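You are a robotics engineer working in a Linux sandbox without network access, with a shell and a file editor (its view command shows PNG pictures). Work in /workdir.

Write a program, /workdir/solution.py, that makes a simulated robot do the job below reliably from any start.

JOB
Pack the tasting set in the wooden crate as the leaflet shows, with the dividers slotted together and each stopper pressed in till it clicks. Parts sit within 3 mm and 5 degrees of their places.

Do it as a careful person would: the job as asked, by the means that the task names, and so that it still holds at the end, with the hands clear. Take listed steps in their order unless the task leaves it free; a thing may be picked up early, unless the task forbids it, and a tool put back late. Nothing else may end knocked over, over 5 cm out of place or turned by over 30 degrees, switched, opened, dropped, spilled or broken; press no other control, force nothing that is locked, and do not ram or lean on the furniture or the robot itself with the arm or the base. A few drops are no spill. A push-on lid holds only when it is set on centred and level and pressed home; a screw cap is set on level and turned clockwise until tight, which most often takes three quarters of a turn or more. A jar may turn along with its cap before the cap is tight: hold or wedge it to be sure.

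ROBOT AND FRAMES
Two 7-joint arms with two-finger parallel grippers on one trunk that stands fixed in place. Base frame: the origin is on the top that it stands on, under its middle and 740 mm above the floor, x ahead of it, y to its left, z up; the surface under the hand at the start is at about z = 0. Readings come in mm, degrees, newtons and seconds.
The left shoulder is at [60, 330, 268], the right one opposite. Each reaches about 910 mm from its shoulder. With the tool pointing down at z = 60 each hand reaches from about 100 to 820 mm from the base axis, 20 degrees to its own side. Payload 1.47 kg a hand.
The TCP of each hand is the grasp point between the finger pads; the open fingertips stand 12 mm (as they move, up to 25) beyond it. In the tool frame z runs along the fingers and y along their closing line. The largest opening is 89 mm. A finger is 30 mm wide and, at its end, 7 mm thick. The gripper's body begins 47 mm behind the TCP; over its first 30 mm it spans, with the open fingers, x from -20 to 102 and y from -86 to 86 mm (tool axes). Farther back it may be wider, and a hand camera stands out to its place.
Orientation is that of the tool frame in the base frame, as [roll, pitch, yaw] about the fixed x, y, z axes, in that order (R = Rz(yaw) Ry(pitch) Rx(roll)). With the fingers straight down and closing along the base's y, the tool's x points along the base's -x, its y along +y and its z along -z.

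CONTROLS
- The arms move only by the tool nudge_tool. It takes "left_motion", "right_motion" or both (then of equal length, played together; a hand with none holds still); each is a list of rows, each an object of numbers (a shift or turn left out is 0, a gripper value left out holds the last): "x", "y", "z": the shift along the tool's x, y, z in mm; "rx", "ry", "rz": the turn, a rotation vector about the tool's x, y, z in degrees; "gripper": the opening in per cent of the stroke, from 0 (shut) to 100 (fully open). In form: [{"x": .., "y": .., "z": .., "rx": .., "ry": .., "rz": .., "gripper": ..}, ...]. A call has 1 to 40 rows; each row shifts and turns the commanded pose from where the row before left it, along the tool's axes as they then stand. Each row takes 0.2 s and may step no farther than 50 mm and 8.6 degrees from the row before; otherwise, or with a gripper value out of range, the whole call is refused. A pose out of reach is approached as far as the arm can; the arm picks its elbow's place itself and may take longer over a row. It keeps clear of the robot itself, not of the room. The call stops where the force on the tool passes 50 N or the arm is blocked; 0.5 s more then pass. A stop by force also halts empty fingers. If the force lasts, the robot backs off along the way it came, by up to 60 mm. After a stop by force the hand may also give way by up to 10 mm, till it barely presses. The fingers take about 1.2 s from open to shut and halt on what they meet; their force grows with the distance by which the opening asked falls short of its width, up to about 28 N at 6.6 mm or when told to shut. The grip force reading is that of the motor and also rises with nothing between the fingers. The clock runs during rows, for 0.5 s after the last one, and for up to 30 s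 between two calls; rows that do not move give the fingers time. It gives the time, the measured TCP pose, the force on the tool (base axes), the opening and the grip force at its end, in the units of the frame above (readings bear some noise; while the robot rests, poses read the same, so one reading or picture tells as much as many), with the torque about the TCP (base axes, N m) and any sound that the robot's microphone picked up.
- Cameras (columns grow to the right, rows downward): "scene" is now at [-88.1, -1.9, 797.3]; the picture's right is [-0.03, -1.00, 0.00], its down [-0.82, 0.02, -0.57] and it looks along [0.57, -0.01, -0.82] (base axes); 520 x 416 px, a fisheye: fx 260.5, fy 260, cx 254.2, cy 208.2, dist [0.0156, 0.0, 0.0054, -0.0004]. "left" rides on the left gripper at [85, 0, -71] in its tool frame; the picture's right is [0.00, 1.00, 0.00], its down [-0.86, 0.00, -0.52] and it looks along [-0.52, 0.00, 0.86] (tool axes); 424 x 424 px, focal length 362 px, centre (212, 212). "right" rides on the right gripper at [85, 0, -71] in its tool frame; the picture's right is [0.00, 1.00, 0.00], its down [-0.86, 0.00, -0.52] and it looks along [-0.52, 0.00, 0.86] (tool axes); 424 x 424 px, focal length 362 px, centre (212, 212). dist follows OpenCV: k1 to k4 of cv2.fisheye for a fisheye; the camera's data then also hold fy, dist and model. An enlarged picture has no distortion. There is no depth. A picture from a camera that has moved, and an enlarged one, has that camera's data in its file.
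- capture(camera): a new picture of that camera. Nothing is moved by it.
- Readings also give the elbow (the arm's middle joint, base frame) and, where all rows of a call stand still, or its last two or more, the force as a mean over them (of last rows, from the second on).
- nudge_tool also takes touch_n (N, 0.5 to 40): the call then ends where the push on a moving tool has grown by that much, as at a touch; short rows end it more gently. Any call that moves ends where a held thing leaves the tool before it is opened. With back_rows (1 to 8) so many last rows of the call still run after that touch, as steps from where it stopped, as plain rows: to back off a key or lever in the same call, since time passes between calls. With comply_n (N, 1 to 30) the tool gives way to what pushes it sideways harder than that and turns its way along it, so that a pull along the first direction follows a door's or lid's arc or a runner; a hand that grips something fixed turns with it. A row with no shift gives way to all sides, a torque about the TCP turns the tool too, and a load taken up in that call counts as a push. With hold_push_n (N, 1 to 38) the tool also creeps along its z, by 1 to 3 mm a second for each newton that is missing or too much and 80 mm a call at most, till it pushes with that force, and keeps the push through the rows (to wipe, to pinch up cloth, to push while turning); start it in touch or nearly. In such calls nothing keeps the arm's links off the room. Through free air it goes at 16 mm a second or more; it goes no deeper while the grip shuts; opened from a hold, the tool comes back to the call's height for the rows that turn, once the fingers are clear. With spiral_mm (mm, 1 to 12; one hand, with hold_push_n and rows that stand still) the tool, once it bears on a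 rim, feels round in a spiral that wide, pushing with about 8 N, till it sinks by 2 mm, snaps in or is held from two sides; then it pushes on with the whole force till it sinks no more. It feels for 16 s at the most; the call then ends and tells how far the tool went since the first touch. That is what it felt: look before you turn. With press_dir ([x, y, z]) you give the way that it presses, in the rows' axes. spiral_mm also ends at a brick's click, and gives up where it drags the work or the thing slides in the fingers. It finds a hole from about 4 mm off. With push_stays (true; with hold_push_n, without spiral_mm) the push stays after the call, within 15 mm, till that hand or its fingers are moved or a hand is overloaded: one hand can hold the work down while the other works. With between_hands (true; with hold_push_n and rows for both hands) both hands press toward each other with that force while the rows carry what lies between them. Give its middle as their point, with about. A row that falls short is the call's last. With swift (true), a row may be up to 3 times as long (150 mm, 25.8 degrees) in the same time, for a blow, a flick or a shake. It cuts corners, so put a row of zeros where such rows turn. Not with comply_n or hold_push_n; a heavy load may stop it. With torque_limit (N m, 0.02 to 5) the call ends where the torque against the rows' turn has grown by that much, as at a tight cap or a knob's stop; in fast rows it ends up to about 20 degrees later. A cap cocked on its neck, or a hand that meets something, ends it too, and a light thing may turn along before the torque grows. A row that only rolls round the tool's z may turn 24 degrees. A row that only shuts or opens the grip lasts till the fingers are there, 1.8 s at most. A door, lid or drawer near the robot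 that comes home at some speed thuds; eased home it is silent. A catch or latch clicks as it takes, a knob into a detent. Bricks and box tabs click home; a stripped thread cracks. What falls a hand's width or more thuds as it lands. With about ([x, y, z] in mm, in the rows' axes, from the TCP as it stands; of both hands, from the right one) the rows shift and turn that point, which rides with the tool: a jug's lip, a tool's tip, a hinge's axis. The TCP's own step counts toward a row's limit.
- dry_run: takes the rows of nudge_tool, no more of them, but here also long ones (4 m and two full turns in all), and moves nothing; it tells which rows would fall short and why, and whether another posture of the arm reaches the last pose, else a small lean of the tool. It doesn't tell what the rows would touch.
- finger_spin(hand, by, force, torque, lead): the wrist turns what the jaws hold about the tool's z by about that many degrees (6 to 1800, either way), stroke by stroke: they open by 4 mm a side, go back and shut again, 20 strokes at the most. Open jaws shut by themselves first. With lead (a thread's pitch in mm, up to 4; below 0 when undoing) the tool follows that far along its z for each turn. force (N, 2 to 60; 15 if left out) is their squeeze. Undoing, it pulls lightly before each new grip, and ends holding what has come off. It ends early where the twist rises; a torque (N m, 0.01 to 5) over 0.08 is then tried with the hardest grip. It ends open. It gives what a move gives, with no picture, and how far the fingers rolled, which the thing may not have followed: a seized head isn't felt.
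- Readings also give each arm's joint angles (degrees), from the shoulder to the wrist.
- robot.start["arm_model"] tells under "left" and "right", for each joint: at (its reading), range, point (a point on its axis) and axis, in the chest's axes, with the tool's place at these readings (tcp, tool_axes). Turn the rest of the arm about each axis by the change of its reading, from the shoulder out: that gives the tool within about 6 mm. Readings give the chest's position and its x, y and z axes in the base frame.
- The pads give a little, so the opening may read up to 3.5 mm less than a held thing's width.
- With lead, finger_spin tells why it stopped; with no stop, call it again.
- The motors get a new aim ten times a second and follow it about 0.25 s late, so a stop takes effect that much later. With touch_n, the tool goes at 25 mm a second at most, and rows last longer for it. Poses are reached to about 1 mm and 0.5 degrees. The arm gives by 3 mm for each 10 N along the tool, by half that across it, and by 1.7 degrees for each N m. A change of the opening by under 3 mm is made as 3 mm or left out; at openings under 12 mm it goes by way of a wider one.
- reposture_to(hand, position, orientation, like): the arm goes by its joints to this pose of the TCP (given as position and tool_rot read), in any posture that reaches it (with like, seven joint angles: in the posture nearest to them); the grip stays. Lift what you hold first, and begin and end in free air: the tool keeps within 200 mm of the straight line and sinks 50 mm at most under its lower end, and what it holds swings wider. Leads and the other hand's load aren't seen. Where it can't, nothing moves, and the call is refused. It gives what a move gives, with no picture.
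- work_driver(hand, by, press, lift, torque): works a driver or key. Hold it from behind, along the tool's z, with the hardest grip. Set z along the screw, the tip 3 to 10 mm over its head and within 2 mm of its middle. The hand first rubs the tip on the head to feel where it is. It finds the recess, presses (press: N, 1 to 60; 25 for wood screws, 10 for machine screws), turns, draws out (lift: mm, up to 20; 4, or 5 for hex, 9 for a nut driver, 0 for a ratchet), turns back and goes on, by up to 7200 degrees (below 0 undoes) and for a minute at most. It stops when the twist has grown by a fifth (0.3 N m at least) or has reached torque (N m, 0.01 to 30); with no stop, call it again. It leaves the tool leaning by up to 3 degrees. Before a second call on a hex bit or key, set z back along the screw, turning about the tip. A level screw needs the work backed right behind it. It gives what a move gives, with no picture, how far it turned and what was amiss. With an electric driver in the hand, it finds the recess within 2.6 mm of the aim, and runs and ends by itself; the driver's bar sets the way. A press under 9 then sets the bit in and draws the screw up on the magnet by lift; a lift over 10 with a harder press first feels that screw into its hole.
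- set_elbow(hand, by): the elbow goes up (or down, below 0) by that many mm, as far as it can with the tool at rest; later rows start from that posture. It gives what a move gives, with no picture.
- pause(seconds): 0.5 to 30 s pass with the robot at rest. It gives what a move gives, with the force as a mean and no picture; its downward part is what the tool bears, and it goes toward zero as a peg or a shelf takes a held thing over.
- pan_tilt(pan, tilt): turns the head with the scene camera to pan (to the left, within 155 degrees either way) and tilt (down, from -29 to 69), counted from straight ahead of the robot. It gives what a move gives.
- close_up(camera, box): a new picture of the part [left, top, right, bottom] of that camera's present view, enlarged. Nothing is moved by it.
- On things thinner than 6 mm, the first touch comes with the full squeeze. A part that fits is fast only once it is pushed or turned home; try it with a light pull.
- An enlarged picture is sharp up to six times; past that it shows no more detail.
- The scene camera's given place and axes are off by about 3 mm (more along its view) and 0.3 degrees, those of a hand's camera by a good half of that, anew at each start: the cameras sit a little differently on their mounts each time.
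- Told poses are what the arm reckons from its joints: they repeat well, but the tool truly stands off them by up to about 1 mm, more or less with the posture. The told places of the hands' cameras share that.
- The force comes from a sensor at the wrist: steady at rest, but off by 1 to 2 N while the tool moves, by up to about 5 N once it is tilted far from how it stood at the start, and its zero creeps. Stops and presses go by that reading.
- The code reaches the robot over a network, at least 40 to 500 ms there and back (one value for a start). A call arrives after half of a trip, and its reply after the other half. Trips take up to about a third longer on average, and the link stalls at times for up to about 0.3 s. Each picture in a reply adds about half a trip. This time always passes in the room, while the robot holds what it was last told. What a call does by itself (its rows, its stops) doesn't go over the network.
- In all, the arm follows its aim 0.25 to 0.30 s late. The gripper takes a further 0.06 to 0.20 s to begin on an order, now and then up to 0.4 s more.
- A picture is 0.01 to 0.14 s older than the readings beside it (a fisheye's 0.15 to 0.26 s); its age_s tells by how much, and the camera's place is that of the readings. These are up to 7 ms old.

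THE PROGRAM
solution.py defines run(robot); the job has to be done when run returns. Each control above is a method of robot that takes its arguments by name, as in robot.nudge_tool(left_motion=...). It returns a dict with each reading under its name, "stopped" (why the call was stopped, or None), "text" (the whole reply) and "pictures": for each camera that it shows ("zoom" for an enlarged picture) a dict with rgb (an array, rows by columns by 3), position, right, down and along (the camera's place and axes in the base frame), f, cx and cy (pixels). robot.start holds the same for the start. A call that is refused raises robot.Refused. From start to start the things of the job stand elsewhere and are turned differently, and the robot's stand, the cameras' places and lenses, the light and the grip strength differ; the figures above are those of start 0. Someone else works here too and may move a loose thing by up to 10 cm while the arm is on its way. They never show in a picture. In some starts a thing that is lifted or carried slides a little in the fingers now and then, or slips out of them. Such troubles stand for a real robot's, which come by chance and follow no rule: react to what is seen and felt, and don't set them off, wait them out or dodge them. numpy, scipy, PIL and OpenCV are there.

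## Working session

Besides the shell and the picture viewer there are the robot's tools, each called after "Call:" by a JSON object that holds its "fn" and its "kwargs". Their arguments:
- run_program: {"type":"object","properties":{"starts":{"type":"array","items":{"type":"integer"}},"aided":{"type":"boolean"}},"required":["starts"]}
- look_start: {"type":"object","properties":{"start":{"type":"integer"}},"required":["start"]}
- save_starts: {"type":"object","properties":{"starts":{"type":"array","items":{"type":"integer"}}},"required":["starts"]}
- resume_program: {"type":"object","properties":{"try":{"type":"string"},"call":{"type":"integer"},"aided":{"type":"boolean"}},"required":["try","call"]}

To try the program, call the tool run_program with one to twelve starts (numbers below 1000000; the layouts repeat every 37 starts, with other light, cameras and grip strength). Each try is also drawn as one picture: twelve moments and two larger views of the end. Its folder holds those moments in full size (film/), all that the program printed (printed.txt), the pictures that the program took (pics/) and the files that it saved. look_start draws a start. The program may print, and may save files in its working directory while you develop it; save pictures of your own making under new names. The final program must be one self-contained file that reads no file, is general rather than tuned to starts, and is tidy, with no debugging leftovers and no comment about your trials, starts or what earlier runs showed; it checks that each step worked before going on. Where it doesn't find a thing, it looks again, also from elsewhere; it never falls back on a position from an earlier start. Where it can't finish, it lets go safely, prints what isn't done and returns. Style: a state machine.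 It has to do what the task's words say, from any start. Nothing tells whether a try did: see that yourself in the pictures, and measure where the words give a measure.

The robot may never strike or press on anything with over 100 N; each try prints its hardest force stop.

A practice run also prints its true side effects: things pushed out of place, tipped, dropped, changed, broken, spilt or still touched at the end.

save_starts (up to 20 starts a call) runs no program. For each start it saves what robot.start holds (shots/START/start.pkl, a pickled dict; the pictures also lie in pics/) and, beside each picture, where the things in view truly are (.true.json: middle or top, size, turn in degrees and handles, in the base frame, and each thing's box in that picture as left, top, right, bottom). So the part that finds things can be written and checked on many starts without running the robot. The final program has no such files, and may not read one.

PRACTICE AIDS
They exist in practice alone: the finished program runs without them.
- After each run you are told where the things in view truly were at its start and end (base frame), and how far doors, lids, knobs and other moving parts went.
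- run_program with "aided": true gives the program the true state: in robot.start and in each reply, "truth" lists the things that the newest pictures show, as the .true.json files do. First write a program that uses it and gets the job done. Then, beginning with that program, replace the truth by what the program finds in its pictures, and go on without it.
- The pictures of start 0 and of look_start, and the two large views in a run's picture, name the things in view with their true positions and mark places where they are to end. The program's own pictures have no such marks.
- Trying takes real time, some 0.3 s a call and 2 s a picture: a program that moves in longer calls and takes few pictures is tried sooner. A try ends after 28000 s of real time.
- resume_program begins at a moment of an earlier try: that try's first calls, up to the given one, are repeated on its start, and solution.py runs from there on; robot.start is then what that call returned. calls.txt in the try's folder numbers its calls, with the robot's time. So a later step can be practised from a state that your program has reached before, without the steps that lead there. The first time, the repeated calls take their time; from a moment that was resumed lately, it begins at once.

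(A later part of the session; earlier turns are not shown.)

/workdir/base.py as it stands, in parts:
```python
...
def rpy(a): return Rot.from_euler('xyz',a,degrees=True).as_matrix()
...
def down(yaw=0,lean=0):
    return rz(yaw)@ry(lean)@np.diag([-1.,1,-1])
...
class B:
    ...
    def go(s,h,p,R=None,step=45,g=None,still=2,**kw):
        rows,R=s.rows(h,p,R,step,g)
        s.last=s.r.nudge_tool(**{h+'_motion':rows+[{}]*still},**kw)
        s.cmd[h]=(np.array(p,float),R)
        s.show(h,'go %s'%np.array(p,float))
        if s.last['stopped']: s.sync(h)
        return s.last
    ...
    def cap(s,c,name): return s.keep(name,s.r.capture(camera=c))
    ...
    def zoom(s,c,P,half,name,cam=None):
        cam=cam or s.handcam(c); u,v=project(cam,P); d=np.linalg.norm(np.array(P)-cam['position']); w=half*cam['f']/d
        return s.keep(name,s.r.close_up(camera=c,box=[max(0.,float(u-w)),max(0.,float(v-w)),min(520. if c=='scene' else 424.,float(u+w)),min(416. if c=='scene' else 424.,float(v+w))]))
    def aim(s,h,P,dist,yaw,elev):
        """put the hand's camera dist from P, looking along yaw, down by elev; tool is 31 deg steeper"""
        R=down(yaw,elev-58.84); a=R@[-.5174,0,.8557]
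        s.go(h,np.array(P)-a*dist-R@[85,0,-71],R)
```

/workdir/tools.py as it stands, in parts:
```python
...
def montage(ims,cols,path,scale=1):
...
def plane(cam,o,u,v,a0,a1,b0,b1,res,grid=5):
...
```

View /workdir/tmp/m.png

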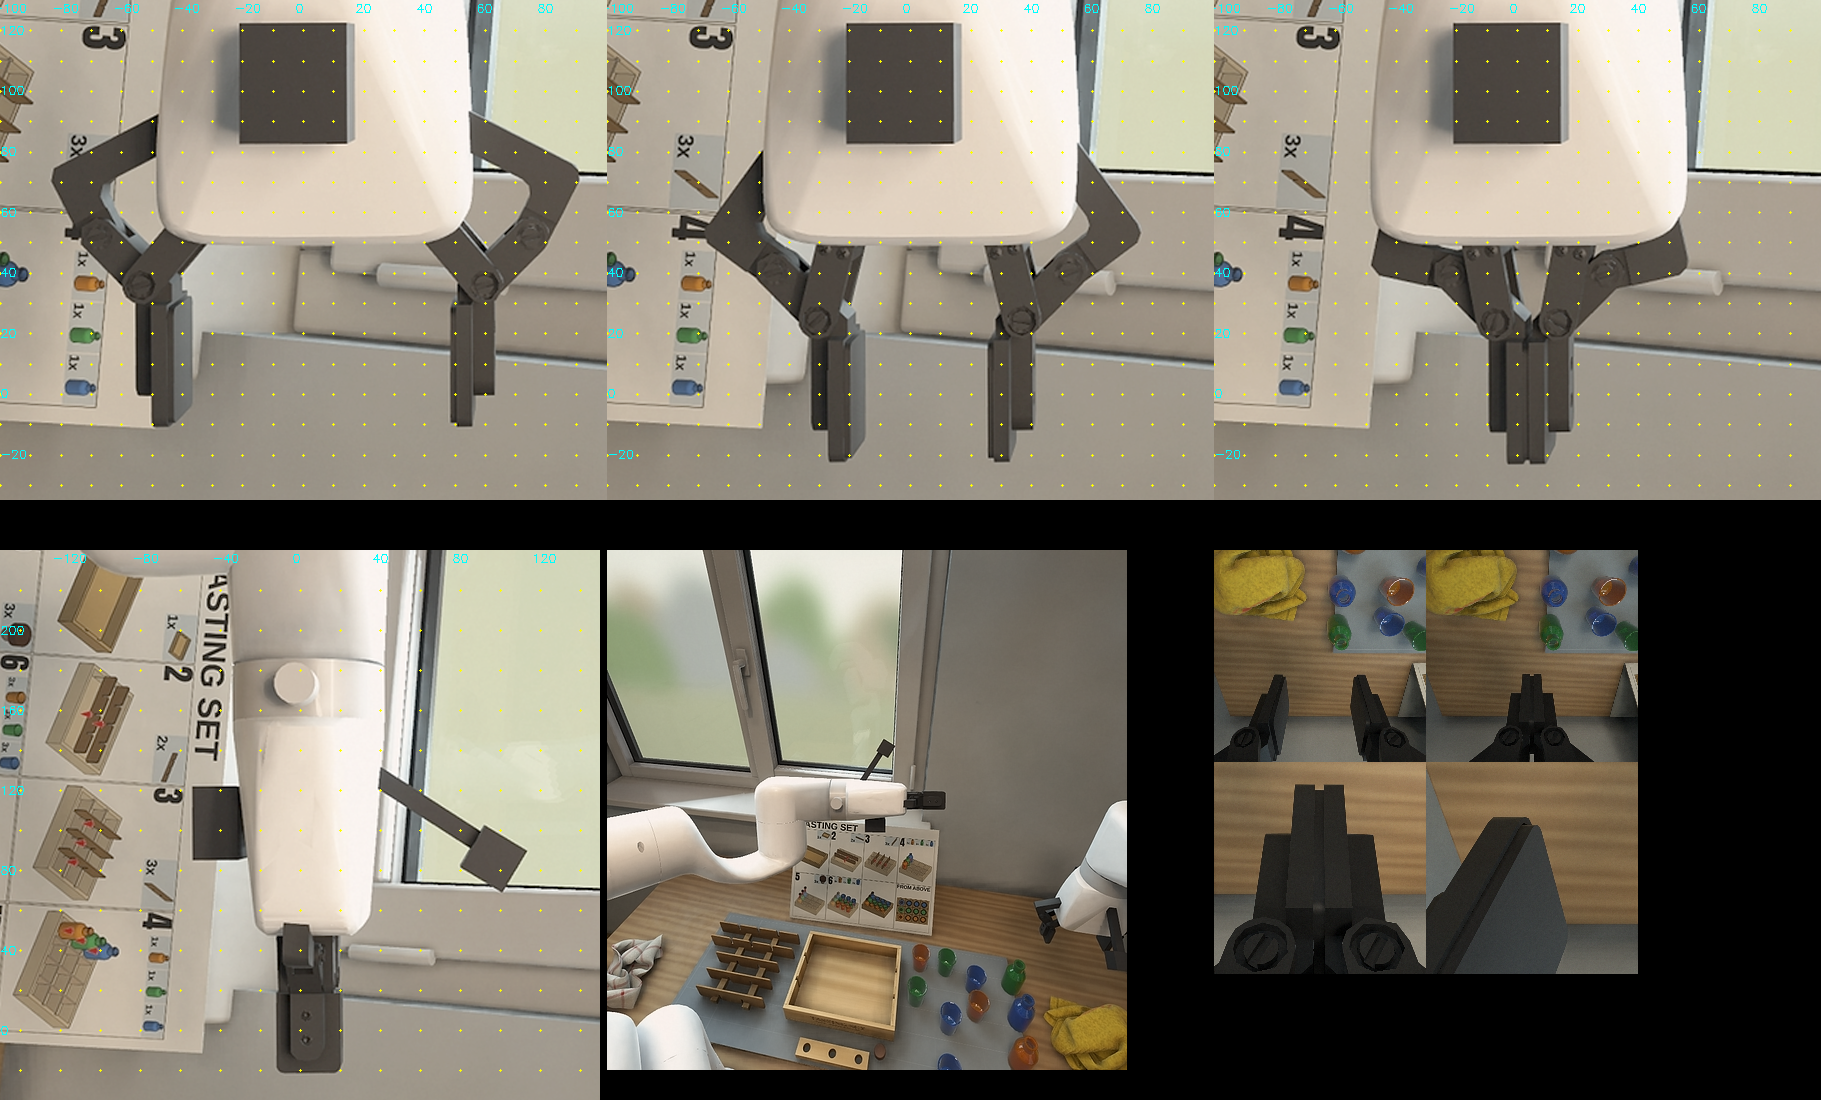

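```bash
cd /workdir
cat > kin.py <<'E'
import numpy as np
from scipy.spatial.transform import Rotation as Rot
LO=np.radians([-175,-116,-175,-3,-175,-95,-175]);HI=np.radians([175,118,175,181,175,178,175])
def fk(h,q):
    s=1 if h=='right' else -1
    offs=np.array([[60,-330*s,268],[0,0,0],[0,0,293],[52.5,0,0],[-77.5,0,342.5],[0,0,0],[-76,0,97]])
    R=np.eye(3);p=np.zeros(3);P=[];A=[]
    for i in range(7):
        p=p+R@offs[i]; a=np.array([0,0,s]) if i%2==0 else np.array([0,1,0]); P.append(p);A.append(R@a)
        R=R@Rot.from_rotvec(a*q[i]).as_matrix()
    return p+R@[0,0,149.8],R@np.diag([-1,-1,1]),np.array(P),np.array(A)
def track(h,q,p1,R1,w=np.ones(7),n=40):
    p0,R0,_,_=fk(h,q); rv=Rot.from_matrix(R1@R0.T).as_rotvec()
    for t in list(np.linspace(0,1,n)[1:])+[1,1]:
        p,R,P,A=fk(h,q)
        e=np.r_[p0+(p1-p0)*t-p,Rot.from_matrix(Rot.from_rotvec(rv*t).as_matrix()@R0@R.T).as_rotvec()*300]
        J=np.vstack([np.cross(A,p-P).T,A.T*300])*w
        q=q+w*(J.T@np.linalg.solve(J@J.T+1e-3*np.eye(6),e))
    return q
E
python3 -c "
from kin import *
from base import *
import re
for run in ('006_start0','007_start0'):
  Q={'left':[76.9,-49,-53.6,129.3,-37.5,86.1,-141.8],'right':[45.9,-15.6,-8,113.9,-2.3,81.7,-141.4]}
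  for l in open('runs/%s/printed.txt'%run):
    m=re.search(r'(left|right) (\[.*?\]) (\[.*?\]) F.* q (\[.*?\])',l)
    if not m: continue
    h=m[1]; p,o,q=[np.array(eval(m[i])) for i in (2,3,4)]
    if l.startswith('go'):
        print(h,'fkerr',fk(h,np.radians(q))[0]-p,'moved',np.abs(q-Q[h]).max().round(),'pred err',np.degrees(track(h,np.radians(Q[h]),p,rpy(o)))-q)
    Q[h]=q
"
cat base.py > solution.py; cat >> solution.py <<'E'
def run(robot):
    b=B(robot); b.show=lambda *a:0
    t=time.time()
    b.go('left',[330,480,300],down(0))
    b.go('right',[330,-300,300],down(-90))
    b.go('right',[330,-200,300],down(-180))
    b.aim('right',[0,0,80],420,-225,35); b.cap('right','mast1')
    b.aim('right',[60,-330,60],380,-150,40); b.cap('right','base1')
    b.go('right',[300,-200,300],down(-180))
    b.aim('right',[100,0,20],420,-180,70); b.cap('right','mast2')
    b.go('right',[450,-300,350],down(-180))
    b.aim('right',[600,0,100],500,-275,30); b.cap('right','leaf')
    b.aim('right',[350,-430,20],400,-180,40); b.cap('right','cloth')
    print(time.time()-t,b.last['clock']); t=time.time()
    b.r.pause(seconds=20); print('pause20',time.time()-t); t=time.time()
    for i in range(3): b.r.capture(camera='right')
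    print('3 pics',time.time()-t); t=time.time()
    for i in range(3): b.r.close_up(camera='scene',box=[100,100,300,300])
    print('3 zooms',time.time()-t); t=time.time()
    for i in range(10): b.r.dry_run(right_motion=[{'z':-5}]*20)
    print('10 dry',time.time()-t); t=time.time()
    a=np.random.rand(1000,1000)
    for i in range(100): np.sqrt(a).sum()
    print('cpu',time.time()-t)
E
python3 -c "
import numpy as np,time
a=np.random.rand(1000,1000);t=time.time()
for i in range(100): np.sqrt(a).sum()
print('cpu',time.time()-t)"
```

```text
right fkerr [-0.2 -0.2 -0. ] moved 38.0 pred err [-11.    5.8   5.5   0.8   6.2  -4.4  -7.3]
left fkerr [0.4 0.3 0.1] moved 26.0 pred err [-0.  -0.1  0.   0.1  0.   0.   0. ]
left fkerr [-0.   0.2 -0.5] moved 51.0 pred err [ 0.1  0.1 -0.  -0.1  0.1  0.1 -0. ]
left fkerr [0.2 0.  0.1] moved 101.0 pred err [ 1.4 -0.2 -1.2 -0.1 -0.5  0.2  0.4]
left fkerr [-0.2 -0.   0.2] moved 97.0 pred err [-1.1  0.8  0.5  0.1  0.7 -0.5 -0.7]
right fkerr [-0.2 -0.6 -0.4] moved 47.0 pred err [ 1.4 -0.  -1.3 -0.1 -0.3  0.   0.1]
right fkerr [-0.1  0.   0.3] moved 41.0 pred err [-1.   0.1  0.9  0.1  0.8 -0.5 -0.7]
right fkerr [-0.3  0.4 -0.6] moved 42.0 pred err [ 0.4 -0.2 -0.3 -0.1 -0.3  0.1  0.3]
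right fkerr [ 0.2 -0.   0.1] moved 47.0 pred err [-14.7   8.7  14.8   1.8  17.5  -8.3 -13.1]
right fkerr [ 0.3 -0.4 -0.5] moved 46.0 pred err [-0.8  0.3  0.5  0.1  0.5 -0.3 -0.4]
left fkerr [ 0.3 -0.  -0.3] moved 84.0 pred err [ 3.8  0.1 -3.8  0.   0.2  0.  -0.2]
right fkerr [-0.5  0.  -0.4] moved 68.0 pred err [-30.6  26.9 -18.3   3.6  23.3 -30.1 -18.4]
left fkerr [-0.  -0.3  0.4] moved 90.0 pred err [ 4.3  0.1 -4.5  0.1  0.2 -0.  -0.2]
right fkerr [ 0.1  0.  -0.1] moved 29.0 pred err [-0.  -0.  -0.  -0.   0.1  0.  -0. ]
left fkerr [-0.1 -0.   0.2] moved 36.0 pred err [ 0.9 -0.5 -0.5  0.  -0.4  0.1  0.4]
left fkerr [0.1 0.4 0.4] moved 75.0 pred err [ 0.7 -0.1 -0.4  0.  -0.1  0.3 -0.1]
left fkerr [-0.2 -0.2  0.1] moved 180.0 pred err [-0.7  0.2  0.3 -0.   0.2 -0.3  0.1]
left fkerr [-0.  -0.2  0.1] moved 200.0 pred err [-84.2  35.4  34.8   3.5  39.2 -14.3 328.8]
left fkerr [-0.   0.1 -0.2] moved 89.0 pred err [ 1.8 -0.2 -1.3 -0.1 -0.4 -0.8 -0.2]
left fkerr [ 0.1 -0.2  0.1] moved 80.0 pred err [-0.9  0.6  0.6  0.   0.4  0.5 -0.2]
cpu 0.159942626953125
```

Call:
{"fn": "run_program", "kwargs": {"starts": [3], "aided": true}}

```text
start 3: the program ran to its end; ended at 52 s after 32 calls; force stops 0; side effects: none; picture: runs/008_start3/film.png
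truly, at the start (base frame, mm): wooden crate middle [365.0, 30.0, 35.0], turned -90.0 degrees; long divider middle [405.0, 298.0, 32.0], turned -90.0 degrees; long divider middle [445.0, 298.0, 32.0], turned -90.0 degrees; short divider middle [285.0, 290.0, 32.0], turned -90.0 degrees; short divider middle [325.0, 290.0, 32.0], turned -90.0 degrees; short divider middle [365.0, 290.0, 32.0], turned -90.0 degrees; blue bottle middle [357.0, -334.0, 57.0], turned 90.0 degrees; blue shot glass middle [136.0, -164.0, 30.0], turned -175.0 degrees; blue shot glass middle [357.0, -206.0, 39.0], turned 90.0 degrees; blue shot glass middle [418.0, -340.0, 39.0], turned -174.0 degrees; green bottle middle [496.0, -338.0, 57.0], turned 46.0 degrees; green shot glass middle [164.0, -211.0, 20.0], turned 96.0 degrees; green shot glass middle [357.0, -142.0, 39.0], turned 90.0 degrees; green shot glass middle [562.0, -257.0, 20.0], turned -72.0 degrees; orange bottle middle [290.0, -359.0, 57.0], turned 109.0 degrees; orange shot glass middle [445.0, -166.0, 39.0], turned -112.0 degrees
truly, at the end (base frame, mm): wooden crate middle [365.0, 30.0, 35.0], turned -90.0 degrees; long divider middle [405.0, 298.0, 32.0], turned -90.0 degrees; long divider middle [445.0, 298.0, 32.0], turned -90.0 degrees; short divider middle [285.0, 290.0, 32.0], turned -90.0 degrees; short divider middle [325.0, 290.0, 32.0], turned -90.0 degrees; short divider middle [365.0, 290.0, 32.0], turned -90.0 degrees; blue bottle middle [357.0, -334.0, 57.0], turned 90.0 degrees; blue shot glass middle [136.0, -164.0, 30.0], turned -175.0 degrees; blue shot glass middle [357.0, -206.0, 39.0], turned 90.0 degrees; blue shot glass middle [418.0, -340.0, 39.0], turned -174.0 degrees; green bottle middle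 [496.0, -338.0, 57.0], turned 46.0 degrees; green shot glass middle [164.0, -211.0, 20.0], turned 96.0 degrees; green shot glass middle [357.0, -142.0, 39.0], turned 90.0 degrees; green shot glass middle [562.0, -257.0, 20.0], turned -72.0 degrees; orange bottle middle [290.0, -359.0, 57.0], turned 109.0 degrees; orange shot glass middle [445.0, -166.0, 39.0], turned -112.0 degrees
17.608948707580566 29.6
pause20 6.185410261154175
3 pics 1.5538289546966553
3 zooms 2.240344285964966
10 dry 0.9256496429443359
cpu 0.18078255653381348
```

```bash
cd /workdir
python3 -c "
from tools import *
r='008_start3'
X,Y,Z=np.eye(3)
ims=[cv2.resize(P(r,n)['rgb'],None,fx=1.25,fy=1.25) for n in ('mast1','base1','leaf','cloth')]
ims+=[plane(P(r,'mast2'),[0,0,0],X,Y,-100,200,-150,150,.57,20),plane(P(r,'leaf'),[600,-122,0],X,Z,-150,200,-50,300,.66,20)]
montage(ims,3,'tmp/m.png',1)
"
```

```text
(no output)
```

View /workdir/tmp/m.png

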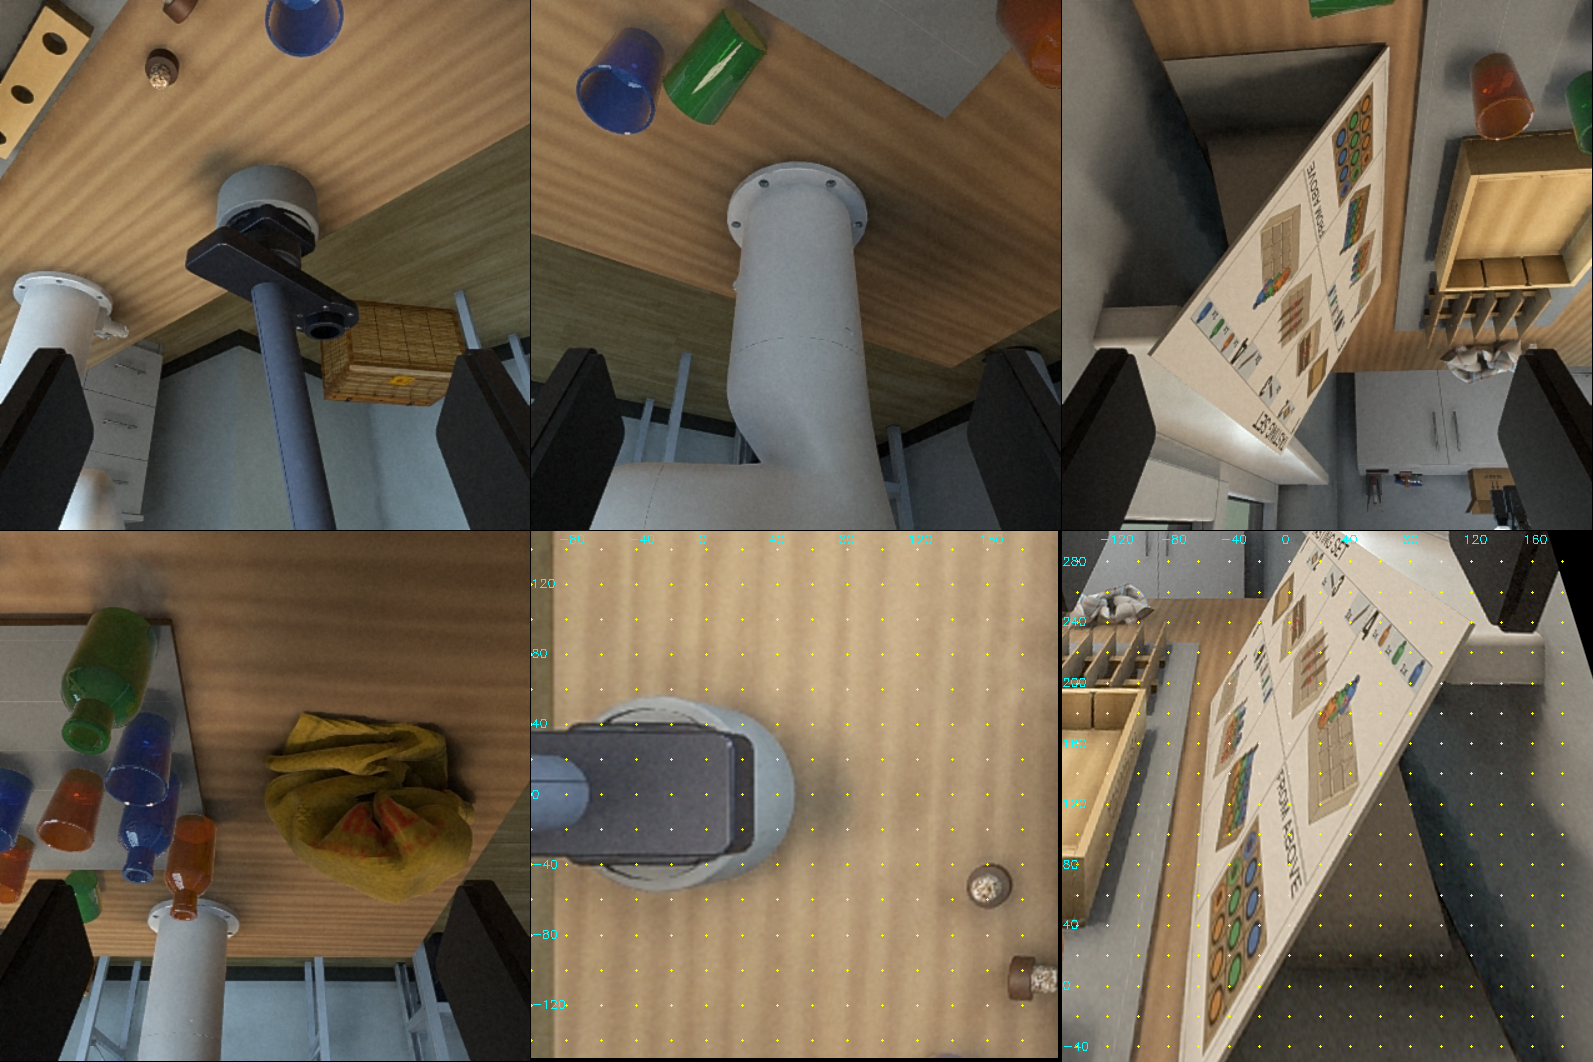

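```bash
cd /workdir
cat base.py > solution.py; cat >> solution.py <<'E'
def run(robot):
    b=B(robot); b.show=lambda *a:0
    cr=[t for t in robot.start['truth'] if 'crate' in t['name']][0]; c=np.array(cr['centre']); c[2]=61
    dv=[t for t in robot.start['truth'] if 'short' in t['name']]; d=np.array(max(dv,key=lambda t:t['centre'][0])['centre'])
    def view(h,cp,yaw,elev,name):
        R=down(yaw,elev-58.84); b.go(h,np.array(cp)-R@[85,0,-71],R); b.cap(h,name)
    b.go('left',[200,560,330],down(40))
    view('right',[230,-600,430],-90+180*0,65,'skip') if 0 else 0
    b.go('right',[200,-580,350],down(-130))
    b.last=robot.pan_tilt(pan=-3,tilt=62); cam=b.cap('scene','S')
    b.zoom('scene',[300,-240,0],345,'SR',cam); b.zoom('scene',[330,230,0],330,'SL',cam)
    view('right',[220,-600,430],-270,65,'D')
    view('right',[620,-330,430],-180,68,'A')
    view('right',[330,-130,430],-180,68,'B')
    view('right',[540,-20,430],-180,72,'C')
    b.go('right',[330,-380,350],down(-120))
    b.aim('left',d,270,90,62); b.cap('left','R')
    b.aim('left',c,300,90,65); b.cap('left','K')
    pickle.dump(robot.start['truth'],open('truth.pkl','wb'))
    print([b.last[h+'_joint angles'] for h in ('left','right')])
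E
```

```text
(no output)
```

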